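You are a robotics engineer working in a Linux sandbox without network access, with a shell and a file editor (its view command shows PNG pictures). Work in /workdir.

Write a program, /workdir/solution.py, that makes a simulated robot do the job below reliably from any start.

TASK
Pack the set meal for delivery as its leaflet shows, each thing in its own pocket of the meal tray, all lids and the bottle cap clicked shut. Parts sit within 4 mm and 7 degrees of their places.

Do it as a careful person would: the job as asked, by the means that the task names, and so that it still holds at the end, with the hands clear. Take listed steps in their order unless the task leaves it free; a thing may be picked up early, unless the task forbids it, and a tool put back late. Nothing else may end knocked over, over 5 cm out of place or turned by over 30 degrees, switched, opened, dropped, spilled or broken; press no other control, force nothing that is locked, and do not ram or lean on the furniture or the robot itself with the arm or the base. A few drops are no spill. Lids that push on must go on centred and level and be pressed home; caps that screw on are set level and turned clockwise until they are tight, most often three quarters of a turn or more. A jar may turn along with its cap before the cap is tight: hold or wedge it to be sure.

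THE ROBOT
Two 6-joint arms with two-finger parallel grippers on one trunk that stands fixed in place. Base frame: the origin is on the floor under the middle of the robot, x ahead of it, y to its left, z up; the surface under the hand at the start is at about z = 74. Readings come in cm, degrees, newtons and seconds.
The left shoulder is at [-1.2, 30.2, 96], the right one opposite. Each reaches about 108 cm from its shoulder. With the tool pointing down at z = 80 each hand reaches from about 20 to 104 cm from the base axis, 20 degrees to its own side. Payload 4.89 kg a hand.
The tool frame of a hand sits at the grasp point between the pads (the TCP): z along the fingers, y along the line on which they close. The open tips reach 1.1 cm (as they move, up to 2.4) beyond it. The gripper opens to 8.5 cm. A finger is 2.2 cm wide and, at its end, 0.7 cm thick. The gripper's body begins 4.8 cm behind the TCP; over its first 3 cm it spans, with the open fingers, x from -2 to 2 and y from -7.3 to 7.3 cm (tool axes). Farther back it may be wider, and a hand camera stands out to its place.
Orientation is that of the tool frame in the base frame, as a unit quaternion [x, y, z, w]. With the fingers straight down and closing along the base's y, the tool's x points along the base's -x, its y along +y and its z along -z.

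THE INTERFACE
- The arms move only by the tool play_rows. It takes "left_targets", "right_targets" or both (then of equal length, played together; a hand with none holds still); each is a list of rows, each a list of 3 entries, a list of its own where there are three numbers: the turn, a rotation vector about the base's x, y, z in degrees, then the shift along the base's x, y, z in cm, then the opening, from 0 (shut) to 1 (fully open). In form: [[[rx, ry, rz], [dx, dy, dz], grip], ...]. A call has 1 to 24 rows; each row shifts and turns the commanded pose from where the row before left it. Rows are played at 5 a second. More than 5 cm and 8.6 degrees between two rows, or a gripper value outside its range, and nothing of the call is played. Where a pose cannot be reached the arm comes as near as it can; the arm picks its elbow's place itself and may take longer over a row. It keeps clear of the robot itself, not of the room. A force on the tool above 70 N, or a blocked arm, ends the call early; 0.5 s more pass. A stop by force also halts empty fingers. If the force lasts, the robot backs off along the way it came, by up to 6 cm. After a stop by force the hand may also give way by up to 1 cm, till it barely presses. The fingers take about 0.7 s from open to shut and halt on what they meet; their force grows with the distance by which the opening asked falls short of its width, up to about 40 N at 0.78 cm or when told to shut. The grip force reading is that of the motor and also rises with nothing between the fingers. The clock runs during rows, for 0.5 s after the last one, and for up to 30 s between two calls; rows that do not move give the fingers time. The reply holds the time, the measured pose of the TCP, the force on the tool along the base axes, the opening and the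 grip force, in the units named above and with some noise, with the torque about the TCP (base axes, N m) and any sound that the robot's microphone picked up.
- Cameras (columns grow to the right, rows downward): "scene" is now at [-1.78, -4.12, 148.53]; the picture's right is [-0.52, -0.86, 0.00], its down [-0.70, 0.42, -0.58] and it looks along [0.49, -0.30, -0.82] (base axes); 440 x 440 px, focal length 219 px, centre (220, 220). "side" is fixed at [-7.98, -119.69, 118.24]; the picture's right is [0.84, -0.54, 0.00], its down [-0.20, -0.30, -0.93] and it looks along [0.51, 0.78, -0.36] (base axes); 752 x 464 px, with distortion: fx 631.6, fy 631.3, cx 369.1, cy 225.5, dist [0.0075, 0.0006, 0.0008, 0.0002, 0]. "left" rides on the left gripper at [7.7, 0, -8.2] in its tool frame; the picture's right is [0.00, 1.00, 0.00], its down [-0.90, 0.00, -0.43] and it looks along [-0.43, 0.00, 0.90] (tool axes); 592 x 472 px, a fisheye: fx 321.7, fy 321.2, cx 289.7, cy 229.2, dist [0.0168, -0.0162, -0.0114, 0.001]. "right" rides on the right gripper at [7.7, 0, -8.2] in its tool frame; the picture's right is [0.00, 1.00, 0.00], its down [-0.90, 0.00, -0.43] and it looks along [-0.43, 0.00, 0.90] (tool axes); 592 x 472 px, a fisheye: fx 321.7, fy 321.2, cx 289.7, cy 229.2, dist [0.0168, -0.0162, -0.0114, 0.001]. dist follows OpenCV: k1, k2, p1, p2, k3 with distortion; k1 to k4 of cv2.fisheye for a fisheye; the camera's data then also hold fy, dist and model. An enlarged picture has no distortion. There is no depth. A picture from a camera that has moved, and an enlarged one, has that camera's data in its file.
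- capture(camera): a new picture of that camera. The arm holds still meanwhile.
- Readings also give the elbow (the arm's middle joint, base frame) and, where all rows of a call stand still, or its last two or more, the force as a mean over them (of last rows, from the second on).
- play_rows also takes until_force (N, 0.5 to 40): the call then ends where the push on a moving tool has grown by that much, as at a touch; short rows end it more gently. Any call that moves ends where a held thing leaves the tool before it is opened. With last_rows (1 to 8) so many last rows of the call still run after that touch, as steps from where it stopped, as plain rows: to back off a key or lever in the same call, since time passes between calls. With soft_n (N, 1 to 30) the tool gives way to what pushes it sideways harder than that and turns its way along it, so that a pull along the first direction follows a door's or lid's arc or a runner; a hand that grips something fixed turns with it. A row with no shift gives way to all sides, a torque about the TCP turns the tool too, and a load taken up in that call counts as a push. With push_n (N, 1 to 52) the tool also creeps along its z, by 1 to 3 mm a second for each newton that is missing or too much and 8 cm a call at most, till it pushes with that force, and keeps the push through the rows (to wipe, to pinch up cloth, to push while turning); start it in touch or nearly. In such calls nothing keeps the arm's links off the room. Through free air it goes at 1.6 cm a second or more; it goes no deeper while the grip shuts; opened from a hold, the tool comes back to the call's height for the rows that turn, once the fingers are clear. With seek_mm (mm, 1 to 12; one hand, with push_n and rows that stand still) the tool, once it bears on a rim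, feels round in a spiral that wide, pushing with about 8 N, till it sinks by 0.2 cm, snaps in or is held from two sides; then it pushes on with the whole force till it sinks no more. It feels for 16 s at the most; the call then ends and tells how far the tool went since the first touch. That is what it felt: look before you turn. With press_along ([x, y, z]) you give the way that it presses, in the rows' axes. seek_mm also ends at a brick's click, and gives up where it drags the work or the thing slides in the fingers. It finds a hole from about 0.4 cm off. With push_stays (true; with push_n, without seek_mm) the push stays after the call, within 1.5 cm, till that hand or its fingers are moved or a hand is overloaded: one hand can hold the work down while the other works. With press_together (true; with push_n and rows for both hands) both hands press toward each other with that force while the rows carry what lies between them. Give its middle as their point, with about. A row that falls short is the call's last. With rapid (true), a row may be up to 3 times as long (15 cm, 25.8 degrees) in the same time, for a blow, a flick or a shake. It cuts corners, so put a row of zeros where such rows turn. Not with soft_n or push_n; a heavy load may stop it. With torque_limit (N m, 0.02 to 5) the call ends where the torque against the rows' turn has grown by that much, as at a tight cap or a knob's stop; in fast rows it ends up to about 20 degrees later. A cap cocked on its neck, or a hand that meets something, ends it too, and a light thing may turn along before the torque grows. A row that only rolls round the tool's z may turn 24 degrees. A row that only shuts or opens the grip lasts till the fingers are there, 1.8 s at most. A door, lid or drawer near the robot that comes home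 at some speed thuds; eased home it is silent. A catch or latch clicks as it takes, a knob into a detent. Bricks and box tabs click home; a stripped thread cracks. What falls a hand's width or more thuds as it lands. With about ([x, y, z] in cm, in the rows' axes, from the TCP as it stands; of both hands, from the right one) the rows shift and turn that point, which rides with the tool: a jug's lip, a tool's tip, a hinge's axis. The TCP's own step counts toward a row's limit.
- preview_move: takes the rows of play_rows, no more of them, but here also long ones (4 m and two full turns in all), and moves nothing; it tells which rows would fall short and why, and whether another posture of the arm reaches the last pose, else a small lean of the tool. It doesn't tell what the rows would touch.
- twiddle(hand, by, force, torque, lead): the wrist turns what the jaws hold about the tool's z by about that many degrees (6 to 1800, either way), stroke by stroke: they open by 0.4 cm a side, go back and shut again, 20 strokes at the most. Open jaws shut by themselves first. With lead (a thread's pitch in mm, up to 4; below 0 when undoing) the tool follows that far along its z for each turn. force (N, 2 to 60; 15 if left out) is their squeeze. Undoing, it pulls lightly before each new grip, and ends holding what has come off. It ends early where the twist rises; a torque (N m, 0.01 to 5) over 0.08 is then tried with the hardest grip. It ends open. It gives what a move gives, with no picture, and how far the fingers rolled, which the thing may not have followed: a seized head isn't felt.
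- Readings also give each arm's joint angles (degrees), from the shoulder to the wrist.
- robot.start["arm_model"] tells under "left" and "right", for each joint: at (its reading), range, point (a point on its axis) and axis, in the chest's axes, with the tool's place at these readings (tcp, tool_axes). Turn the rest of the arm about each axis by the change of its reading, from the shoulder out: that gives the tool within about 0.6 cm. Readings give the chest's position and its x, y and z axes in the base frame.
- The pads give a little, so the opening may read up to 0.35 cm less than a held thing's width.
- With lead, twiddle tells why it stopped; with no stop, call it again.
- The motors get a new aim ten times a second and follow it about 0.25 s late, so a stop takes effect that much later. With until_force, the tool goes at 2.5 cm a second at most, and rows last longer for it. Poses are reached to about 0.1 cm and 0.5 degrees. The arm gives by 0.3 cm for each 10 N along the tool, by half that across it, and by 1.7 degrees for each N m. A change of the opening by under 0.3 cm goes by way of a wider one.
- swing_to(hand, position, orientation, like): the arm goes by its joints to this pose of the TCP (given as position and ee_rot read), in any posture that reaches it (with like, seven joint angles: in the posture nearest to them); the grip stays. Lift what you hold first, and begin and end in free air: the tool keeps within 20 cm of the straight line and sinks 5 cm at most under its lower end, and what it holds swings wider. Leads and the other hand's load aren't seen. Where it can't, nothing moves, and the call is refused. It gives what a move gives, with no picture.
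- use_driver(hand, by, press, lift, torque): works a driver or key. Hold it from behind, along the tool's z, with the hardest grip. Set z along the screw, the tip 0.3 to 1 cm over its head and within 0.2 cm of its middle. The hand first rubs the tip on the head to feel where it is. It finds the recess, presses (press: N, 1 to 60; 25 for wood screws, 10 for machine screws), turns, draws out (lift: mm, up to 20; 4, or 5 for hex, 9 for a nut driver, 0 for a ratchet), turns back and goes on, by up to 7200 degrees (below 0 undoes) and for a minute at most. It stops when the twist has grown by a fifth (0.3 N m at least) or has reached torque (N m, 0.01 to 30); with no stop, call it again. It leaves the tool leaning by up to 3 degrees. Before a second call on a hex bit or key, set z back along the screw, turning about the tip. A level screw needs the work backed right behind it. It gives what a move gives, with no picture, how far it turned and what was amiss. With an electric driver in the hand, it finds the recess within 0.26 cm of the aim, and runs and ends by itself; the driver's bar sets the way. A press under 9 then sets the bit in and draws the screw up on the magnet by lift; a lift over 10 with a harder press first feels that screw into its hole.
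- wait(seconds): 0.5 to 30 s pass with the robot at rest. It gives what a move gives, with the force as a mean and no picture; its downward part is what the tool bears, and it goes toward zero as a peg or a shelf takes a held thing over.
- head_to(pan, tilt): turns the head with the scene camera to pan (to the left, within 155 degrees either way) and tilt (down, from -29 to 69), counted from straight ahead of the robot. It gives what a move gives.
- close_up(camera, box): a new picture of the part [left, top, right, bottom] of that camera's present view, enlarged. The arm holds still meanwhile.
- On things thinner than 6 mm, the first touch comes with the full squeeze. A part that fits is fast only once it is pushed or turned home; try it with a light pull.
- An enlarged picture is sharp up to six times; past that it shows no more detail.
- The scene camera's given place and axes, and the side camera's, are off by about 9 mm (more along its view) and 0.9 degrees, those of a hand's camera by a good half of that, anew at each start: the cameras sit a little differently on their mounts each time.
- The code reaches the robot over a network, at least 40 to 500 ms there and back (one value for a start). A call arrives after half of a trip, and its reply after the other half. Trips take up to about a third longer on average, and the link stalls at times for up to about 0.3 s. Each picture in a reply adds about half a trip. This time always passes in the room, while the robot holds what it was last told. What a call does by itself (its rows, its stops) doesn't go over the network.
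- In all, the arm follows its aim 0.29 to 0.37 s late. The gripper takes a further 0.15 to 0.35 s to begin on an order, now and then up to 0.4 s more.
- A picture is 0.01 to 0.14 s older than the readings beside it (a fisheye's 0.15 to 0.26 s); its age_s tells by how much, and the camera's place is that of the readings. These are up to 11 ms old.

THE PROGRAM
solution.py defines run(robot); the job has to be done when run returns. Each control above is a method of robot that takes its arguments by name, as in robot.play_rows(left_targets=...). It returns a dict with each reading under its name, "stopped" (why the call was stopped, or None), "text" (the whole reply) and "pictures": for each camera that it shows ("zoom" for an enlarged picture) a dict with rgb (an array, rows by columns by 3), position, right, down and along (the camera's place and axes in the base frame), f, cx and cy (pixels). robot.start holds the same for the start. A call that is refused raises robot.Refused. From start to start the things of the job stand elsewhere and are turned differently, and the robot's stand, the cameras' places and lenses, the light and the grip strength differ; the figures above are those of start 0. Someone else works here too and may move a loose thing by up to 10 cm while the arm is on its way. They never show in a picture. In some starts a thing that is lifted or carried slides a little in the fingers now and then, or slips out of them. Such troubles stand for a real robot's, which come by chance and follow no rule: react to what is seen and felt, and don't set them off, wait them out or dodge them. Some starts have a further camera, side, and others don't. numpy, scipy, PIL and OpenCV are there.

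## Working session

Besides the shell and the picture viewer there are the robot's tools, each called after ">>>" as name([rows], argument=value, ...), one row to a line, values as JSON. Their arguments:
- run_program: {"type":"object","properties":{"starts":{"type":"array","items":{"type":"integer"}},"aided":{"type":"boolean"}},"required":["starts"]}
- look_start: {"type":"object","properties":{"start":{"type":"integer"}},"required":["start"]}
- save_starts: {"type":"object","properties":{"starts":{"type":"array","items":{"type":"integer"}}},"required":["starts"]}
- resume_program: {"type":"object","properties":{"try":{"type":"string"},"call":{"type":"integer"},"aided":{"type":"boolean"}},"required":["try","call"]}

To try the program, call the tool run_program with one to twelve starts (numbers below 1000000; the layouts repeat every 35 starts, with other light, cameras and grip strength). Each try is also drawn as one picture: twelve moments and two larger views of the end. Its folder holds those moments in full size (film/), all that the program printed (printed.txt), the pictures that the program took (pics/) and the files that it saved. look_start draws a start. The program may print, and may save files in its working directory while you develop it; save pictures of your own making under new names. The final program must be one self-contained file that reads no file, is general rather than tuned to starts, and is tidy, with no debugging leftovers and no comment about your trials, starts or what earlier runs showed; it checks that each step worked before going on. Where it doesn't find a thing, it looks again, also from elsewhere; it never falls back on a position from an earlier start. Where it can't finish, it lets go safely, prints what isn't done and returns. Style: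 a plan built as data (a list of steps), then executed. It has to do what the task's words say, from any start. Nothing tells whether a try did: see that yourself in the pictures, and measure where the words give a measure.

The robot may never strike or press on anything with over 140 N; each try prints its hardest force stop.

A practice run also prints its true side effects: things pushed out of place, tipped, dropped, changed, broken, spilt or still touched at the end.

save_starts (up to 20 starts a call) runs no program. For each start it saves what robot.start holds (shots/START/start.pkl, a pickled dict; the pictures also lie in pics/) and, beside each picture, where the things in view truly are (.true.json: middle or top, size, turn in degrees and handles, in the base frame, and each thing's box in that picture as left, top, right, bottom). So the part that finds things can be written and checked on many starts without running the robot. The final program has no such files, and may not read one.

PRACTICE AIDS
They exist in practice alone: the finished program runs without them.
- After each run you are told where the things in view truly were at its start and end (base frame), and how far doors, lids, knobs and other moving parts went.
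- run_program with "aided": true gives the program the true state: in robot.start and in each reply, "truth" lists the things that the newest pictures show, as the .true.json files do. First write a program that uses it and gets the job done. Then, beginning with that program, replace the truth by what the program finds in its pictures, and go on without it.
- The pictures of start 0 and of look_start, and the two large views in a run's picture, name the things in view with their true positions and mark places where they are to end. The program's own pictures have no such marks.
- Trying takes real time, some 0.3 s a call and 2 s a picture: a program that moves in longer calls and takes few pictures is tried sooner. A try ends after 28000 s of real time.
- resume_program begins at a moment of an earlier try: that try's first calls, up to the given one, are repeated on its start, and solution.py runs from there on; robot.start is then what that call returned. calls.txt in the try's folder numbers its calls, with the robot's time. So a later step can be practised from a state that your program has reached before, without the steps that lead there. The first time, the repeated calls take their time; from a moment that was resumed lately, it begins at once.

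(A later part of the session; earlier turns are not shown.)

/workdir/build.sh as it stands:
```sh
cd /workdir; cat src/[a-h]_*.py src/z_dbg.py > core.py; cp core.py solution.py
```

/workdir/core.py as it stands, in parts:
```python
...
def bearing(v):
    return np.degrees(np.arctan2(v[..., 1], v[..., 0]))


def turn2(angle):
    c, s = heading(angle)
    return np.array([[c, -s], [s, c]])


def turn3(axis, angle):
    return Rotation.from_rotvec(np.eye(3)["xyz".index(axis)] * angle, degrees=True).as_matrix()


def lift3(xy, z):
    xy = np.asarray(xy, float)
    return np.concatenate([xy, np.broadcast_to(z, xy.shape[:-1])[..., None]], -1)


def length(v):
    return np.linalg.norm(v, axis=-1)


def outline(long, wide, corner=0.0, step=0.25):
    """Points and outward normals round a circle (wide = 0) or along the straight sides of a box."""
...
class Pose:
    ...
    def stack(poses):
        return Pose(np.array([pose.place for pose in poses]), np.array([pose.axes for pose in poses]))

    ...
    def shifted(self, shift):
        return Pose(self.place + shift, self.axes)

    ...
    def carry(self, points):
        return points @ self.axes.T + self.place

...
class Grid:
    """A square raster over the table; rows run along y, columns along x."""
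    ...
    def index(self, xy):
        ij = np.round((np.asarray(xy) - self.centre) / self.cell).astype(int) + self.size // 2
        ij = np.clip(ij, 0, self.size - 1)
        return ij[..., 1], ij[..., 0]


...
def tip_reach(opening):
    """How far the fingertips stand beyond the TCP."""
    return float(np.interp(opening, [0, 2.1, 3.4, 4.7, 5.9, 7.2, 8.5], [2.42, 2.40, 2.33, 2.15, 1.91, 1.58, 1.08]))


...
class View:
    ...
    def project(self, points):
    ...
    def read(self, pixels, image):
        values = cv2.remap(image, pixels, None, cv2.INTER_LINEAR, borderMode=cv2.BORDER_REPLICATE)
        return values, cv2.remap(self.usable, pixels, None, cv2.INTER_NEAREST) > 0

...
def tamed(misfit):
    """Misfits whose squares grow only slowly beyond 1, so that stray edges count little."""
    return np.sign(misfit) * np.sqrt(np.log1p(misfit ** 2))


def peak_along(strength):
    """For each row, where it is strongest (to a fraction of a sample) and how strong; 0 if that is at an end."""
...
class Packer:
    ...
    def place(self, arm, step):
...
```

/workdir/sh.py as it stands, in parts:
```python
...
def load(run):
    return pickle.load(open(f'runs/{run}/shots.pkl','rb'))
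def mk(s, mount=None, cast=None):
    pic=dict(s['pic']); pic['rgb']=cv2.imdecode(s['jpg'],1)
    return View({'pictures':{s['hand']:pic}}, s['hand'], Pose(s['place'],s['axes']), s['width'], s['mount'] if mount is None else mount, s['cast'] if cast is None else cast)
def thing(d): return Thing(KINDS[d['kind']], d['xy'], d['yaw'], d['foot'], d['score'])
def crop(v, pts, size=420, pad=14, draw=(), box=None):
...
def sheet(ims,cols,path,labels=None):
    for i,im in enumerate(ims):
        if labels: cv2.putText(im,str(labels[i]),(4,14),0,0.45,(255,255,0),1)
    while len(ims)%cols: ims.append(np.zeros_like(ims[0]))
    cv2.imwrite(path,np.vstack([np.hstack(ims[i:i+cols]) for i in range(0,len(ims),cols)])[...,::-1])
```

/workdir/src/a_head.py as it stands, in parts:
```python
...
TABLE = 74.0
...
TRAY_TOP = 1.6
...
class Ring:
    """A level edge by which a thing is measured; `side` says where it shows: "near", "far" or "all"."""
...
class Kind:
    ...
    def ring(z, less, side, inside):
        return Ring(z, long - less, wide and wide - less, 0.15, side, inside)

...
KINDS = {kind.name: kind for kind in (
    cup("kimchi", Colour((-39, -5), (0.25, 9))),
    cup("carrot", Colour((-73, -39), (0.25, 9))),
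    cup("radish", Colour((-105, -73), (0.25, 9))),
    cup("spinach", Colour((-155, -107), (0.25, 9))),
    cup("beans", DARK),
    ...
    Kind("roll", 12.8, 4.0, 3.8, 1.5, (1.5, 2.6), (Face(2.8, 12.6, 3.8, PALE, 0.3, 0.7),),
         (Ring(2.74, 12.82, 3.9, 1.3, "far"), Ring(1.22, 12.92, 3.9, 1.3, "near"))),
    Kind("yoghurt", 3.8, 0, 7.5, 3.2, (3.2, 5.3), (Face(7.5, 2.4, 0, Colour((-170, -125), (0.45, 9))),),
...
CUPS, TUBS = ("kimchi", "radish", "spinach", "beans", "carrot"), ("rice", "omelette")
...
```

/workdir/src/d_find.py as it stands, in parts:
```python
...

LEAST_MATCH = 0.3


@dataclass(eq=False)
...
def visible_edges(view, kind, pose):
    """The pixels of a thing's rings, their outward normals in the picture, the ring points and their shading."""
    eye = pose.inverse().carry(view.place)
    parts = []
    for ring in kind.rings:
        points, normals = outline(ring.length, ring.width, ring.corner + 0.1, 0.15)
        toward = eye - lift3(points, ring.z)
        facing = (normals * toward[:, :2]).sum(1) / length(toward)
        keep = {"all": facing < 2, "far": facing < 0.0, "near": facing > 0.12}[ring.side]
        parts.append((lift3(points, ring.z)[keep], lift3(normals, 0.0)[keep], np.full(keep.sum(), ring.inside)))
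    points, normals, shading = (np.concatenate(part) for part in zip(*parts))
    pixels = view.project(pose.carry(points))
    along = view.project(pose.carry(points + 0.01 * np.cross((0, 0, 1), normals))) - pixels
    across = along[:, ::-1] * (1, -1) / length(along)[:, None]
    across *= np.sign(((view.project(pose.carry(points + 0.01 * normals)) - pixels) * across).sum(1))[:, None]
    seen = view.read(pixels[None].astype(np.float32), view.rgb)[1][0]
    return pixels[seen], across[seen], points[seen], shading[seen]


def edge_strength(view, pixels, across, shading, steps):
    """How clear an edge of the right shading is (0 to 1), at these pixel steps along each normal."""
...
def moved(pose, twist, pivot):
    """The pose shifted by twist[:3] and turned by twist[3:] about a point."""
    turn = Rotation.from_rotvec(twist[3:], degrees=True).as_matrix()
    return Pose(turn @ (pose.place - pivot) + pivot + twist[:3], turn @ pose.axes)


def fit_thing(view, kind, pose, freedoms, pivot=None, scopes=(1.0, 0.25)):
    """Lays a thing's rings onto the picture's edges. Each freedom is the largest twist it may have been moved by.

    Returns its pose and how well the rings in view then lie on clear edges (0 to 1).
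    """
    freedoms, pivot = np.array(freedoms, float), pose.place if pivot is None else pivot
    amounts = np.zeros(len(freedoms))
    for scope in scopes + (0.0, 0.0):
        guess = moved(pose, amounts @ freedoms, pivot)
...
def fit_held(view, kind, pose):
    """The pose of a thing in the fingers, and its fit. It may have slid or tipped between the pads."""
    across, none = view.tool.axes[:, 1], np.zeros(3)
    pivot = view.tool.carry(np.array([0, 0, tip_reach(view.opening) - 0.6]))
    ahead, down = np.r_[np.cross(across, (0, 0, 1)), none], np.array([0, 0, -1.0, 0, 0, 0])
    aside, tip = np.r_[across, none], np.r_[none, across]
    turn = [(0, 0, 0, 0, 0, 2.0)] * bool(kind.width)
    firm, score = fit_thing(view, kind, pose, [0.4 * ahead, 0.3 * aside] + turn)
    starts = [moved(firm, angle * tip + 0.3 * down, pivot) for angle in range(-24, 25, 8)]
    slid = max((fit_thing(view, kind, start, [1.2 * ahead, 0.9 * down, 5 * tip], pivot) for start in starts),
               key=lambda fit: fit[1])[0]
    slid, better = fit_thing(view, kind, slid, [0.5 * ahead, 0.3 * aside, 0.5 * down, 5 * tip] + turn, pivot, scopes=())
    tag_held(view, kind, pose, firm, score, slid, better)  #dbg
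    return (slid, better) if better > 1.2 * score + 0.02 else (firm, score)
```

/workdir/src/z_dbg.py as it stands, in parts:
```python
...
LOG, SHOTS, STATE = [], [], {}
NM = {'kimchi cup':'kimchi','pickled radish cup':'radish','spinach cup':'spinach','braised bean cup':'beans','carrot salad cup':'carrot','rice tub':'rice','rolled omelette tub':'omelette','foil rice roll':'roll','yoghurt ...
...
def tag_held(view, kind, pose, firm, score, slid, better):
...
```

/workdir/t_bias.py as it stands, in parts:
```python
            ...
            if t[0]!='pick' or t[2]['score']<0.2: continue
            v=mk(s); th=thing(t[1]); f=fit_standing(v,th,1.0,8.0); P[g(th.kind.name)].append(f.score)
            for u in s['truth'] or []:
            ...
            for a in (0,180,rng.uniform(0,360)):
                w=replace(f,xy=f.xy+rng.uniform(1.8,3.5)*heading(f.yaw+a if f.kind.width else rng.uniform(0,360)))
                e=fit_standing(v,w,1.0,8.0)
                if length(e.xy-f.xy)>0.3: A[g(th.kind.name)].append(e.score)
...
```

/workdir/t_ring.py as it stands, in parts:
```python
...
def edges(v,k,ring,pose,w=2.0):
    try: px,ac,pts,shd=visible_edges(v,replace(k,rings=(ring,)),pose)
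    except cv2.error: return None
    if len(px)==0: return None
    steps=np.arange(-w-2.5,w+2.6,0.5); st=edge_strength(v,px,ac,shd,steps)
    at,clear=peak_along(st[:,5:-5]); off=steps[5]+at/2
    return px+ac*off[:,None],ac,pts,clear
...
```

```bash
cd /workdir; python - <<'E'
p='src/d_find.py'; s=open(p).read()
a=s.index('def fit_thing('); 
s=s[:a]+'''def side_weights(across):
    """One row for each side of an outline that is in view: weights that average over its points."""
    side = np.round(bearing(across) / 90).astype(int) % 4 == np.arange(4)[:, None]
    side = side[side.sum(1) > 3]
    return side / side.sum(1, keepdims=True)


def fit_thing(view, kind, pose, freedoms, pivot=None, scopes=(1.0, 0.25)):
    """Lays a thing's rings onto the picture's edges. Each freedom is the largest twist it may have been moved by.

    Returns its pose and how well the rings then lie on clear edges on all sides (0 to 1).
    """
    freedoms, pivot = np.array(freedoms, float), pose.place if pivot is None else pivot
    amounts = np.zeros(len(freedoms))
    for scope in scopes + (0.0, 0.0):
        guess = moved(pose, amounts @ freedoms, pivot)
        pixels, across, points, shading = visible_edges(view, kind, guess)
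        if len(pixels) < 13:
            return pose, 0.0
        effect = np.stack([((view.project(moved(guess, 0.01 * twist, pivot).carry(points)) - pixels) * across).sum(1)
                           for twist in freedoms], 1) * 100
        reach, sides = np.abs(effect).max(0) * scope, side_weights(across)
        steps = np.arange(-np.ceil(reach.sum()) - 4.5, np.ceil(reach.sum()) + 4.6, 0.5)
        strength = edge_strength(view, pixels, across, shading, steps)
        if scope:
            axes = [np.linspace(-scope, scope, 2 * int(min(np.ceil(r / 1.2), 20)) + 1) for r in reach]
            trials = np.stack(np.meshgrid(*axes), -1).reshape(-1, len(axes))
            some = np.searchsorted(np.cumsum(sides.mean(0)), np.arange(0.005, 1, 0.01))
            at = np.round((trials @ effect[some].T - steps[0]) * 2).astype(int)
            fits = strength[some, at].mean(1) - 0.01 * ((amounts + trials) ** 2).sum(1)
            amounts = amounts + trials[fits.argmax()]
        else:
            at, clear = peak_along(strength[:, 5:-5])
            offsets = steps[5] + at / 2
            change = least_squares(lambda d: np.r_[clear * tamed((effect @ d - offsets) / 0.5), 0.5 * (amounts + d)],
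                                   np.zeros(len(amounts))).x
            amounts = amounts + change
    shares = sides @ (clear * np.exp(-(effect @ change - offsets) ** 2))
    return moved(pose, amounts @ freedoms, pivot), float(1 / np.mean(1 / (shares + 0.05)) - 0.05)


def fit_standing(view, thing, shift, turn):
    """The thing as this view shows it, if it stands within `shift` and `turn` of where it is believed to be."""
    kind = thing.kind
    if TABLE < thing.foot < TABLE + TRAY_TOP:
        kind = replace(kind, rings=[ring for ring in kind.rings if ring.z > kind.sink])
    step = min(shift, 1.0)
    freedoms = [(step, 0, 0, 0, 0, 0), (0, step, 0, 0, 0, 0)] + [(0, 0, 0, 0, 0, turn)] * bool(kind.width)
    starts = Grid(np.zeros(2), shift - step, 1.6).xy.reshape(-1, 2) @ turn2(thing.yaw).T
    pose, score = max((fit_thing(view, kind, thing.pose.shifted(lift3(start, 0.0)), freedoms) for start in starts),
                      key=lambda fit: fit[1])
    return replace(thing, xy=pose.place[:2], yaw=float(bearing(pose.axes[:2, 0])), score=score)


def fit_held(view, kind, pose):
    """The pose of a thing in the fingers, and its fit. It may have slid or tipped a little between the pads."""
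    across, none = view.tool.axes[:, 1], np.zeros(3)
    pivot = view.tool.carry(np.array([0, 0, tip_reach(view.opening) - 0.6]))
    ahead, down = np.r_[np.cross(across, (0, 0, 1)), none], np.array([0, 0, -1.0, 0, 0, 0])
    aside, tip = np.r_[across, none], np.r_[none, across]
    turn = [(0, 0, 0, 0, 0, 2.0)] * bool(kind.width)
    firm, score = fit_thing(view, kind, pose, [0.4 * ahead, 0.3 * aside] + turn)
    squared = moved(firm, ahead * ((pose.place - firm.place) @ ahead[:3]), pivot)
    starts = [moved(squared, drop * down + shift * ahead, pivot) for drop in (-0.5, 0.2, 0.9, 1.6) for shift in (-0.8, 0, 0.8)]
    fits = [fit_thing(view, kind, start, [0.5 * ahead, 0.4 * down, 0.1 * aside], scopes=(1.0,)) for start in starts]
    slid = max(fits, key=lambda fit: fit[1] - 0.04 * length(fit[0].place - pose.place))[0]
    slid, better = fit_thing(view, kind, slid, [0.5 * ahead, 0.3 * aside, 0.5 * down, 1.5 * tip] + turn, pivot, scopes=())
    tag_held(view, kind, pose, firm, score, slid, better)  #dbg
    return (slid, better) if better > SLID_GAIN * score + 0.02 else (firm, score)
'''
s=s.replace("LEAST_MATCH = 0.3\n","LEAST_MATCH = 0.3\nSLID_GAIN = 1.15  # a thing counts as slid in the fingers where that fits its picture so much better\n")
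open(p,'w').write(s)
p='src/z_dbg.py'; s=open(p).read()
s=s.replace("better > 1.2 * score","better > SLID_GAIN * score")
open(p,'w').write(s)
E
sh build.sh; sed -i 's/f=fit_standing(v,th,1.0,8.0)/f=fit_standing(v,th,2.6,8.0)/; s/e=fit_standing(v,w,1.0,8.0)/e=fit_standing(v,w,2.6,8.0)/; s/rng.uniform(1.8,3.5)/rng.uniform(1.5,6)/' t_bias.py
cat > t_held.py <<'E'
from sh import *
import collections, core, time
runs=sys.argv[1:] or ['012_start1','012_start13','014_start1','014_start4','014_start9','014_start11','014_start16','014_start19']
g=lambda n:'cup' if n in CUPS else 'tub' if n in TUBS else n
rng=np.random.default_rng(0); E=collections.defaultdict(list); cnt=collections.Counter()
for run in runs:
    S=load(run)['shots']
    for i,s in enumerate(S):
        for t in s['tags']:
            if t[0]!='held': continue
            k=KINDS[t[1]]; p=Pose(*t[2]); v=mk(s); d=None
            for u in s['truth'] or []:
                if NM.get(u['name'])==k.name and length(np.array(u['centre'])-p.place)<6: d=(np.array(u['centre'])-p.carry(np.array([0,0,k.height/2])))@s['axes']; tilt=u['tilt']
            core.LOG.clear(); t0=time.time(); q,sc=fit_held(v,k,p); dt=time.time()-t0
            if 'SLID' in core.LOG[0] or (d is not None and length(d)>0.3) or sc<0.3: print(run,i,k.name,core.LOG[0][10:],'truth',d)
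            cnt[g(k.name)]+=1
            if cnt[g(k.name)]>14 or abs(p.axes[2,2])<0.999: continue
            for _ in range(2):
                a=rng.uniform(0,2*np.pi); r=rng.uniform(0.3,0.9); x=np.cross(v.tool.axes[:,1],(0,0,1))
                p2=q.shifted(r*np.cos(a)*x+np.array([0,0,r*np.sin(a)]))
                q2,sc2=fit_held(v,k,p2); e=(q2.place-q.place)@s['axes']
                E[g(k.name)].append((abs(e[0]),abs(e[2]),sc2))
for k,e in E.items(): e=np.array(e); print(k,len(e),'x',np.sort(e[:,0])[[len(e)//2,-4,-3,-2,-1]],'z',np.sort(e[:,1])[[len(e)//2,-4,-3,-2,-1]],'score',np.sort(e[:,2])[:3])
print(dt)
E
OPENBLAS_NUM_THREADS=1 python t_held.py > /tmp/o2 & OPENBLAS_NUM_THREADS=1 python t_bias.py; wait; cat /tmp/o2
```

```text
cup 40 bias [0.03 0.01] [0.08 0.05] present [0.5  0.52 0.55 0.56] med 0.62 displaced [0.14 0.14 0.17 0.17 0.17]
cup lid 40 bias [ 0. -0.] [0.07 0.05] present [0.26 0.3  0.33 0.34] med 0.43 displaced [0.1  0.1  0.11 0.11 0.12]
tub 17 bias [ 0.03 -0.07] [0.08 0.11] present [0.52 0.53 0.59 0.59] med 0.66 displaced [0.29 0.29 0.33 0.38 0.47]
tub lid 15 bias   present [0.25 0.32 0.33 0.39] med 0.42 displaced [0.25 0.26 0.32 0.36 0.36]
roll 7 bias [ 0.32 -0.07] [0.1  0.08] present [0.46 0.53 0.58 0.62] med 0.62 displaced [0.3  0.3  0.45 0.59 0.62]
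yoghurt 8 bias [ 0.04 -0.01] [0.06 0.04] present [0.58 0.6  0.64 0.66] med 0.66 displaced [0.17 0.17 0.25 0.25 0.27]
soy 6 bias [0.05 0.01] [0.04 0.05] present [0.49 0.49 0.5  0.52] med 0.51 displaced [0.12 0.12 0.13 0.16 0.2 ]
seaweed 8 bias [ 0.03 -0.05] [0.05 0.08] present [0.19 0.22 0.44 0.55] med 0.57 displaced [0.21 0.22 0.25 0.28 0.35]
cap 7 bias   present [0.09 0.6  0.6  0.62] med 0.62 displaced [0.1  0.1  0.12 0.24 0.25]
cutlery 7 bias [-0.05 -0.02] [0.09 0.07] present [0.68 0.7  0.71 0.74] med 0.74 displaced [0.59 0.6  0.6  0.61 0.67]
012_start1 46 cup lid  [-0.   -0.01 -0.    0.    0.    0.  ] 0.34 slid [ 0.04 -0.01 -0.07  0.    0.12 -0.  ] 0.42 w 5.73 SLID truth [ 0.04  0.05 -0.08]
012_start1 64 roll  [-0.6   0.   -0.    0.   -0.   -0.07] 0.49 slid [-0.61  0.    0.    0.   -0.18 -0.08] 0.51 w 4.01  truth [ 0.3  -0.    0.08]
012_start13 59 roll  [-0.07  0.11 -0.    0.    0.   -0.33] 0.22 slid [ 0.22  0.11 -0.    0.   -0.16 -0.33] 0.74 w 4.0 SLID truth [ 0.11 -0.02 -0.03]
012_start13 71 cap  [-0.12 -0.06  0.05  0.    0.    0.  ] 0.36 slid [ 0.07 -0.06 -0.19  0.    1.35  0.  ] 0.49 w 1.8 SLID truth None
014_start1 44 cup lid  [-0.04 -0.03  0.    0.    0.    0.  ] 0.42 slid [ 0.01 -0.03 -0.08  0.    0.26  0.  ] 0.51 w 5.7 SLID truth None
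014_start1 47 cup lid  [-0.03 -0.05  0.    0.    0.    0.  ] 0.35 slid [ 0.03 -0.04 -0.09  0.    0.25 -0.  ] 0.43 w 5.7 SLID truth [-0.01 -0.   -0.01]
014_start1 50 cup lid  [-0.07 -0.01  0.    0.    0.    0.  ] 0.34 slid [-0.04 -0.01 -0.06 -0.    0.04  0.  ] 0.43 w 5.69 SLID truth [ 0.04  0.02 -0.09]
014_start1 56 rice  [-0.04  0.   -0.   -0.    0.    0.23] 0.48 slid [-0.04  0.01 -0.04 -0.   -0.16  0.15] 0.63 w 5.2 SLID truth [ 0.08 -0.01 -0.01]
014_start4 22 kimchi  [-0.02  0.02 -0.    0.    0.    0.  ] 0.35 slid [-0.    0.02 -0.06  0.   -0.3  -0.  ] 0.45 w 5.09 SLID truth [0.02 0.01 0.  ]
014_start4 28 spinach  [0.02 0.   0.   0.   0.   0.  ] 0.45 slid [-0.01  0.    0.07  0.    0.21 -0.  ] 0.67 w 5.08 SLID truth [ 0.02 -0.03  0.06]
014_start4 37 cup lid  [ 0. -0.  0.  0.  0.  0.] 0.41 slid [ 0.04 -0.   -0.05  0.    0.09  0.  ] 0.51 w 5.7 SLID truth None
014_start4 52 rice  [ 0.08  0.14  0.   -0.   -0.   -0.2 ] 0.27 slid [ 0.06  0.08 -0.23  0.   -1.    0.01] 0.35 w 5.2 SLID truth [ 0.08 -0.   -0.53]
014_start4 58 tub lid  [ 0.02 -0.03  0.   -0.14  0.    0.95] 0.09 slid [ 0.06 -0.    0.11  0.04  4.25 -0.05] 0.16 w 5.87 SLID truth None
014_start4 61 tub lid  [ 0.49  0.04  0.07  0.09 -0.   -0.62] 0.45 slid [ 0.27  0.02  0.1   0.02  1.9  -0.19] 0.62 w 5.88 SLID truth None
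014_start4 76 cap  [-0.06 -0.17  0.    0.    0.    0.  ] 0.3 slid [ 0.1  -0.18 -0.22 -0.   -0.86  0.  ] 0.37 w 1.77 SLID truth None
014_start4 80 cutlery  [-0.06 -0.01 -0.   -0.    0.    0.2 ] 0.37 slid [ 0.   -0.04  0.25 -0.   -0.29  0.11] 0.72 w 2.41 SLID truth [-0.12 -0.05  0.32]
014_start9 34 carrot  [-0.02 -0.04  0.    0.    0.    0.  ] 0.41 slid [ 0.02 -0.04 -0.08  0.   -0.07  0.  ] 0.49 w 5.03 SLID truth [-0.09 -0.04 -0.04]
014_start9 46 cup lid  [-0.01  0.06  0.    0.    0.    0.  ] 0.4 slid [ 0.02  0.07 -0.05  0.   -0.11 -0.  ] 0.48 w 5.73 SLID truth [ 0.01 -0.04 -0.07]
014_start9 49 cup lid  [ 0.01  0.02 -0.    0.    0.    0.  ] 0.42 slid [ 0.04  0.02 -0.07 -0.   -0.05 -0.  ] 0.51 w 5.73 SLID truth [-0.02  0.02 -0.04]
014_start9 64 roll  [-0.08 -0.08 -0.    0.    0.   -0.14] 0.28 slid [-0.05 -0.08 -0.01  0.    0.41 -0.17] 0.24 w 4.01  truth [0.25 0.   0.03]
014_start11 42 cup lid  [-0.    0.03 -0.    0.    0.    0.  ] 0.34 slid [ 0.02  0.03 -0.06  0.   -0.32 -0.  ] 0.48 w 5.69 SLID truth [ 0.11 -0.01 -0.03]
014_start11 45 cup lid  [ 0.05  0.06 -0.    0.    0.    0.  ] 0.37 slid [ 0.08  0.06 -0.06 -0.   -0.07 -0.  ] 0.44 w 5.63 SLID truth None
014_start11 48 cup lid  [-0.09 -0.02  0.    0.    0.    0.  ] 0.35 slid [-0.04 -0.02 -0.08 -0.   -0.01  0.  ] 0.42 w 5.71 SLID truth [-0.02 -0.04 -0.06]
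014_start11 51 rice  [-0.02  0.14 -0.    0.   -0.   -0.24] 0.55 slid [ 0.01  0.13 -0.06  0.    0.1  -0.33] 0.7 w 5.19 SLID truth [ 0.03 -0.    0.03]
014_start11 64 roll  [-0.06  0.14 -0.    0.   -0.   -0.42] 0.65 slid [ 0.    0.13 -0.01  0.   -0.04 -0.43] 0.65 w 4.01  truth [ 0.31 -0.01  0.  ]
014_start11 71 soy  [ 0.12 -0.01  0.    0.    0.    0.  ] 0.18 slid [-0.23  0.02  0.39  0.    0.07 -0.  ] 0.48 w 2.35 SLID truth [0.02 0.02 0.32]
014_start11 72 soy  [-0.14 -0.   -0.02  0.    0.    0.  ] 0.25 slid [ 0.12 -0.01 -0.11 -0.    2.14 -0.  ] 0.3 w 2.35 SLID truth [ 0.37  0.09 -0.12]
014_start11 79 cap  [-0.04  0.05 -0.    0.    0.    0.  ] 0.3 slid [ 0.03  0.05 -0.1   0.   -0.99 -0.  ] 0.33 w 1.78  truth None
014_start16 48 cup lid  [-0.02 -0.02  0.    0.    0.    0.  ] 0.34 slid [ 0.02 -0.01 -0.07 -0.   -0.08 -0.  ] 0.45 w 5.65 SLID truth [-0.04  0.05 -0.04]
014_start16 55 rice  [ 0.15  0.14 -0.    0.    0.    0.24] 0.4 slid [-0.72  0.13 -0.07  0.    0.85 -0.16] 0.66 w 5.19 SLID truth [-0.74 -0.02  0.03]
014_start16 59 omelette  [-0.1  -0.06 -0.    0.    0.   -0.11] 0.09 slid [ 0.05  0.1  -0.48  0.   -0.33 -0.26] 0.61 w 5.21 SLID truth [ 0.12  0.02 -0.43]
014_start16 62 tub lid  [ 0.05  0.14 -0.   -0.   -0.   -0.4 ] 0.33 slid [ 0.1   0.12 -0.05 -0.    0.7  -0.56] 0.41 w 5.87 SLID truth None
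014_start16 65 tub lid  [ 0.01  0.1   0.   -0.05 -0.    0.13] 0.16 slid [-0.19  0.1  -0.07 -0.04  0.41  0.1 ] 0.38 w 5.94 SLID truth None
014_start16 82 seaweed  [ 0.24 -0.11  0.   -0.   -0.    0.33] 0.11 slid [-0.01 -0.11  0.54 -0.   -1.28 -0.78] 0.42 w 2.21 SLID truth [0.08 0.04 0.54]
014_start16 84 seaweed  [-0.24 -0.   -0.    0.    0.   -0.91] 0.14 slid [-0.91  0.01 -0.89  0.   -0.01 -1.81] 0.29 w 2.21 SLID truth [-3.07  0.11 -0.02]
014_start16 85 seaweed  [ 0.33 -0.03 -0.01  0.01 -0.    0.32] 0.16 slid [ 0.56 -0.08  0.22  0.02 -0.22  0.51] 0.26 w 2.21 SLID truth [-1.47  0.12 -0.17]
014_start16 86 seaweed  [ 0.02  0.19  0.    0.    0.   -0.16] 0.6 slid [-0.07  0.18  0.13  0.01 -0.02 -0.17] 0.61 w 2.21  truth [-0.25  0.12  0.49]
014_start16 88 seaweed  [ 0.13 -0.07  0.   -0.05  0.01  1.36] 0.64 slid [ 0.35 -0.1  -0.3  -0.05 -0.1   1.47] 0.65 w 2.21  truth [0.4  0.02 0.02]
014_start16 89 seaweed  [ 0.03  0.06  0.    0.04  0.   -1.17] 0.56 slid [ 0.43  0.   -0.57  0.04 -0.03 -1.  ] 0.6 w 2.21  truth [ 0.34  0.17 -0.1 ]
014_start16 90 seaweed  [ 0.09  0.05  0.    0.01  0.   -0.39] 0.58 slid [ 0.14  0.04 -0.07  0.01 -0.04 -0.43] 0.59 w 2.21  truth [ 0.45  0.11 -0.05]
014_start19 24 radish  [ 0.01  0.03 -0.    0.    0.    0.  ] 0.35 slid [ 0.02  0.03 -0.03 -0.   -0.    0.  ] 0.44 w 5.01 SLID truth [-0.11  0.06 -0.06]
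014_start19 61 tub lid  [-0.01 -0.13  0.    0.    0.   -0.03] 0.33 slid [-0.04 -0.09  0.09  0.   -0.26  0.19] 0.44 w 5.87 SLID truth None
014_start19 67 roll  [-0.2  -0.11  0.   -0.   -0.   -0.04] 0.5 slid [-0.67 -0.11  0.01 -0.    0.38 -0.09] 0.67 w 4.0 SLID truth [ 0.09 -0.01  0.01]
cup 28 x [0.01 0.04 0.05 0.05 0.05] z [0.02 0.06 0.08 0.08 0.08] score [0.36 0.36 0.37]
cup lid 28 x [0.02 0.05 0.24 0.31 0.32] z [0.03 0.19 0.33 0.42 0.64] score [0.1  0.26 0.29]
tub 28 x [0.01 0.14 0.22 0.32 0.44] z [0.01 0.6  0.67 0.95 0.96] score [0.24 0.29 0.31]
tub lid 28 x [0.02 0.55 0.68 0.81 1.42] z [0.04 0.45 0.66 0.89 1.4 ] score [0.32 0.34 0.34]
roll 14 x [0.21 0.42 0.72 0.81 1.41] z [0.01 0.03 0.13 0.48 0.61] score [0.1  0.4  0.48]
yoghurt 12 x [0.01 0.02 0.02 0.03 0.03] z [0.03 0.03 0.03 0.04 0.04] score [0.65 0.65 0.7 ]
soy 18 x [0.04 0.13 0.16 0.2  0.54] z [0.05 0.07 0.15 0.39 0.67] score [0.14 0.18 0.18]
seaweed 28 x [0.03 0.4  0.42 0.43 0.48] z [0.03 0.47 0.57 0.59 0.68] score [0.26 0.27 0.28]
cap 12 x [0.02 0.07 0.07 0.07 0.08] z [0.02 0.08 0.09 0.1  0.1 ] score [0.33 0.33 0.37]
cutlery 14 x [0.   0.06 0.06 0.85 0.93] z [0.03 0.13 0.14 0.17 0.17] score [0.58 0.6  0.6 ]
0.2177722454071045
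```

```bash
cd /workdir; python - <<'E'
p='src/a_head.py'; s=open(p).read()
s=s.replace('''(Ring(2.74, 12.82, 3.9, 1.3, "far"), Ring(1.22, 12.92, 3.9, 1.3, "near"))''','''(Ring(3.05, 12.75, 3.82, 1.3, "far"), Ring(1.3, 12.8, 3.9, 1.3, "near"))''')
open(p,'w').write(s)
p='src/d_find.py'; s=open(p).read()
s=s.replace('''"near": facing > 0.12}''','''"near": facing > (0.12 if ring.z < 1.0 else 0.0)}''')
a=s.index('    squared = moved(firm'); b=s.index('    tag_held')
s=s[:a]+'''    squared = moved(firm, ahead * ((pose.place - firm.place) @ ahead[:3]), pivot)

    def likeliest(starts, freedoms):
        fits = [fit_thing(view, kind, start, freedoms, pivot, scopes=(1.0,)) for start in starts]
        return max(fits, key=lambda fit: fit[1] - 0.04 * length(fit[0].place - pose.place)
                   - 0.6 * length(fit[0].axes[:, 2] - pose.axes[:, 2]))[0]

    slid = likeliest([moved(squared, drop * down + shift * ahead + angle * tip, pivot)
                      for drop in (-0.7, 0, 0.7, 1.4) for shift in (-0.8, 0, 0.8)
                      for angle in ((-4, 0, 4) if kind.length > 7 and shift == 0 else (0,))],
                     [0.5 * ahead, 0.4 * down] + [2 * tip] * (kind.length > 7))
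    slid, better = fit_thing(view, kind, slid, [0.5 * ahead, 0.3 * aside, 0.5 * down, 1.5 * tip] + turn, pivot, scopes=(0.25,))
'''+s[b:]
open(p,'w').write(s)
E
sh build.sh
sed -i "s/P\[g(th.kind.name)\].append(f.score)/P[g(th.kind.name)].append(f.score); f.score<0.3 and print(run,i,th.kind.name,f.score,f.xy-thing(t[2]).xy)/" t_bias.py
sed -i "s/if 'SLID' in core.LOG\[0\] or (d is not None and length(d)>0.3) or sc<0.3: print/if length(q.place-p.place)>0.25 or (d is not None and length(d)>0.3) or sc<0.33: print/" t_held.py
OPENBLAS_NUM_THREADS=1 python t_held.py > /tmp/o2 & OPENBLAS_NUM_THREADS=1 python t_bias.py; wait; cat /tmp/o2
```

```text
012_start1 63 roll 0.20604937993469585 [0.13 1.47]
012_start1 75 cap 0.07772614366756266 [1.54 0.03]
014_start9 63 roll 0.19320679553787168 [-0.01 -0.23]
014_start11 59 tub lid 0.2507939254122183 [-0.01 -0.01]
014_start11 63 roll 0.28949559017004384 [-0.34  0.22]
014_start16 44 cup lid 0.29751478974579454 [0. 0.]
014_start16 83 seaweed 0.21534053328797859 [1.99 2.35]
014_start19 38 cup lid 0.26376981607866684 [ 0. -0.]
014_start19 75 seaweed 0.19045536687311754 [ 2.95 -0.24]
cup 40 bias [0.03 0.01] [0.08 0.05] present [0.49 0.51 0.54 0.55] med 0.62 displaced [0.13 0.13 0.17 0.17 0.17]
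cup lid 40 bias [ 0. -0.] [0.07 0.05] present [0.26 0.3  0.33 0.34] med 0.43 displaced [0.1  0.1  0.11 0.11 0.12]
tub 17 bias [ 0.03 -0.07] [0.08 0.11] present [0.52 0.53 0.59 0.59] med 0.66 displaced [0.29 0.29 0.33 0.38 0.47]
tub lid 15 bias   present [0.25 0.32 0.33 0.39] med 0.42 displaced [0.25 0.26 0.32 0.36 0.36]
roll 7 bias [-0.2  -0.07] [0.23 0.09] present [0.19 0.21 0.29 0.34] med 0.34 displaced [0.29 0.29 0.34 0.41 0.47]
yoghurt 8 bias [ 0.04 -0.01] [0.06 0.04] present [0.58 0.6  0.64 0.66] med 0.66 displaced [0.17 0.17 0.25 0.25 0.27]
soy 6 bias [0.05 0.01] [0.04 0.05] present [0.49 0.49 0.5  0.52] med 0.51 displaced [0.12 0.13 0.14 0.16 0.2 ]
seaweed 8 bias [ 0.03 -0.05] [0.05 0.08] present [0.19 0.22 0.44 0.55] med 0.57 displaced [0.21 0.22 0.25 0.28 0.35]
cap 7 bias   present [0.08 0.56 0.56 0.57] med 0.57 displaced [0.1  0.11 0.12 0.14 0.14]
cutlery 7 bias [-0.05 -0.02] [0.09 0.07] present [0.68 0.7  0.71 0.74] med 0.74 displaced [0.59 0.6  0.6  0.61 0.67]
012_start1 58 tub lid  [-0.32  0.11  0.   -0.    0.   -0.43] 0.4 slid [-0.33  0.11  0.05 -0.    0.03 -0.41] 0.43 w 5.87  truth None
012_start1 64 roll  [-0.14  0.04 -0.   -0.    0.    0.03] 0.17 slid [-0.53  0.01  0.17  0.    0.4  -0.05] 0.47 w 4.01 SLID truth [ 0.3  -0.    0.08]
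012_start13 53 tub lid  [-0.12  0.09  0.    0.   -0.    0.07] 0.3 slid [-0.1   0.11 -0.05 -0.    0.04 -0.04] 0.34 w 5.89  truth None
012_start13 59 roll  [ 0.3   0.12  0.    0.    0.   -0.28] 0.55 slid [ 0.28  0.11  0.1   0.   -0.14 -0.33] 0.74 w 4.0 SLID truth [ 0.11 -0.02 -0.03]
014_start4 52 rice  [ 0.08  0.14  0.   -0.   -0.   -0.2 ] 0.27 slid [-0.07  0.1  -0.16  0.02 -2.28  0.32] 0.41 w 5.2 SLID truth [ 0.08 -0.   -0.53]
014_start4 64 roll  [-0.32  0.02  0.    0.    0.    0.  ] 0.45 slid [ 0.38  0.    0.11  0.   -0.49 -0.21] 0.62 w 4.0 SLID truth [0.25 0.05 0.01]
014_start4 76 cap  [-0.06 -0.17  0.    0.    0.    0.  ] 0.29 slid [ 0.1  -0.18 -0.22  0.   -0.83 -0.  ] 0.37 w 1.77 SLID truth None
014_start4 80 cutlery  [-0.06 -0.01 -0.   -0.    0.    0.2 ] 0.37 slid [ 0.   -0.04  0.25 -0.   -0.28  0.11] 0.72 w 2.41 SLID truth [-0.12 -0.05  0.32]
014_start9 64 roll  [ 0.42 -0.09  0.    0.    0.   -0.07] 0.38 slid [ 0.42 -0.07  0.1   0.    0.38 -0.17] 0.12 w 4.01  truth [0.25 0.   0.03]
014_start11 61 tub lid  [-0.36  0.15 -0.09  0.03  0.   -0.1 ] 0.35 slid [-0.51  0.15 -0.14  0.02  0.37 -0.08] 0.35 w 5.93  truth None
014_start11 64 roll  [ 0.44  0.15  0.    0.   -0.   -0.38] 0.34 slid [-0.27  0.13  0.12  0.    0.   -0.43] 0.53 w 4.01 SLID truth [ 0.31 -0.01  0.  ]
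014_start11 71 soy  [ 0.12 -0.01  0.    0.    0.    0.  ] 0.17 slid [-0.23  0.02  0.39 -0.    0.07 -0.  ] 0.48 w 2.35 SLID truth [0.02 0.02 0.32]
014_start11 72 soy  [-0.14 -0.   -0.02  0.    0.    0.  ] 0.25 slid [ 0.09 -0.01 -0.12  0.    1.65 -0.  ] 0.3 w 2.35  truth [ 0.37  0.09 -0.12]
014_start11 79 cap  [-0.04  0.05 -0.    0.    0.    0.  ] 0.3 slid [ 0.04  0.05 -0.1   0.   -1.04  0.  ] 0.33 w 1.78  truth None
014_start11 82 cutlery  [-0.19  0.17 -0.08 -0.04  0.    0.1 ] 0.59 slid [-0.19  0.17 -0.22 -0.02 -0.26  0.05] 0.61 w 2.39  truth [-0.11  0.   -0.1 ]
014_start16 55 rice  [ 0.15  0.14 -0.    0.    0.    0.24] 0.4 slid [-0.71  0.13 -0.07 -0.    0.93 -0.18] 0.66 w 5.19 SLID truth [-0.74 -0.02  0.03]
014_start16 59 omelette  [-0.1  -0.06 -0.    0.    0.   -0.11] 0.09 slid [ 0.1  -0.04 -0.05 -0.01  1.8   0.39] 0.36 w 5.21 SLID truth [ 0.12  0.02 -0.43]
014_start16 65 tub lid  [ 0.01  0.1   0.   -0.05 -0.    0.13] 0.16 slid [-0.2   0.14  0.08  0.15  2.54 -0.38] 0.45 w 5.94 SLID truth None
014_start16 69 roll  [ 0.21  0.19 -0.   -0.    0.   -0.51] 0.29 slid [ 0.2   0.16  0.13 -0.    0.27 -0.41] 0.2 w 3.97  truth [ 0.14 -0.01 -0.03]
014_start16 82 seaweed  [ 0.24 -0.11  0.   -0.   -0.    0.33] 0.11 slid [-0.01 -0.11  0.54 -0.   -1.28 -0.79] 0.42 w 2.21 SLID truth [0.08 0.04 0.54]
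014_start16 84 seaweed  [-0.24 -0.   -0.    0.    0.   -0.91] 0.14 slid [-0.55  0.   -1.13  0.   -0.01 -1.42] 0.2 w 2.21 SLID truth [-3.07  0.11 -0.02]
014_start16 85 seaweed  [ 0.33 -0.03 -0.01  0.01 -0.    0.32] 0.16 slid [ 1.02 -0.06 -0.16 -0.02 -1.17 -0.52] 0.26 w 2.21 SLID truth [-1.47  0.12 -0.17]
014_start16 86 seaweed  [ 0.02  0.19  0.    0.    0.   -0.16] 0.6 slid [ 0.01  0.19  0.    0.01 -0.05 -0.18] 0.6 w 2.21  truth [-0.25  0.12  0.49]
014_start16 87 seaweed  [-0.37  0.07 -0.01  0.   -0.   -0.05] 0.57 slid [-0.36  0.07 -0.01  0.   -0.02 -0.06] 0.57 w 2.21  truth [-0.11  0.14 -0.02]
014_start16 88 seaweed  [ 0.13 -0.07  0.   -0.05  0.01  1.36] 0.64 slid [ 0.12 -0.07  0.01 -0.05 -0.12  1.4 ] 0.64 w 2.21  truth [0.4  0.02 0.02]
014_start16 89 seaweed  [ 0.03  0.06  0.    0.04  0.   -1.17] 0.56 slid [ 0.02  0.06  0.01  0.04 -0.05 -1.16] 0.57 w 2.21  truth [ 0.34  0.17 -0.1 ]
014_start16 90 seaweed  [ 0.09  0.05  0.    0.01  0.   -0.39] 0.58 slid [ 0.09  0.05  0.01  0.01 -0.04 -0.48] 0.58 w 2.21  truth [ 0.45  0.11 -0.05]
cup 28 x [0.02 0.05 0.05 0.22 0.29] z [0.03 0.08 0.09 0.14 0.78] score [0.08 0.09 0.31]
cup lid 28 x [0.03 0.31 0.32 0.38 0.65] z [0.05 0.4  0.43 0.48 0.58] score [0.06 0.11 0.24]
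tub 28 x [0.14 0.59 0.6  0.64 0.82] z [0.43 0.67 0.67 0.86 1.52] score [0.17 0.24 0.27]
tub lid 28 x [0.13 0.86 0.87 1.12 1.42] z [0.28 1.02 1.05 1.11 1.13] score [0.13 0.21 0.24]
roll 14 x [0.07 0.71 0.8  0.95 1.26] z [0.07 0.36 0.37 0.61 0.75] score [0.1  0.12 0.37]
yoghurt 12 x [0.03 0.47 0.51 0.58 1.73] z [0.03 0.58 0.95 1.43 2.85] score [0.11 0.15 0.27]
soy 18 x [0.04 0.13 0.17 0.24 1.07] z [0.15 0.8  0.82 1.02 1.14] score [0.1  0.1  0.12]
seaweed 28 x [0.03 0.43 0.5  0.82 0.93] z [0.03 0.39 0.44 0.57 0.62] score [0.11 0.17 0.2 ]
cap 12 x [0.03 0.08 0.67 1.28 1.31] z [0.03 0.08 0.1  0.16 0.49] score [0.11 0.14 0.16]
cutlery 14 x [0.05 0.52 0.86 0.93 1.73] z [0.06 0.16 0.16 0.24 1.05] score [0.47 0.57 0.58]
0.3788321018218994
```

```bash
cd /workdir; OPENBLAS_NUM_THREADS=1 python - <<'E'
from sh import *
ims=[];lab=[]
for run in ('012_start1','014_start4','014_start9','014_start11','014_start16','014_start19'):
    S=load(run)['shots']; got=set(); off=None
    for i,s in enumerate(S):
        for t in s['tags']:
            n=t[1] if t[0]=='held' else t[2]['kind']
            if n!='roll' or t[0] in got or t[0] not in('held','pick'): continue
            got.add(t[0]); k=KINDS[n]; v=mk(s)
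            u=[u for u in s['truth'] if 'roll' in u['name'] and 'foil' in u['name']][0]
            p=Pose(np.array(u['centre'])-(0,0,1.9),turn3('z',u['yaw']))
            sg=np.sign(p.axes[:,0]@v.tool.axes[:,0])
            for e in (1,-1):
                c=p.carry(np.array([[e*sg*x,y,z] for x in (4.5,6.8) for y in (-2,2) for z in (1.9,3.2)]))
                d=[(p.carry(lift3(outline(12.8,4.0,0.5,0.3)[0],z)),col) for z,col in ((1.3,(255,255,0)),(2.5,(0,255,0)))]
                ims.append(crop(v,c,(260,170),pad=8,draw=d)); lab.append(f'{run[9:]}#{i}{t[0]}')
sheet(ims,4,'/tmp/a.png',lab)
E
```

```text
(no output)
```

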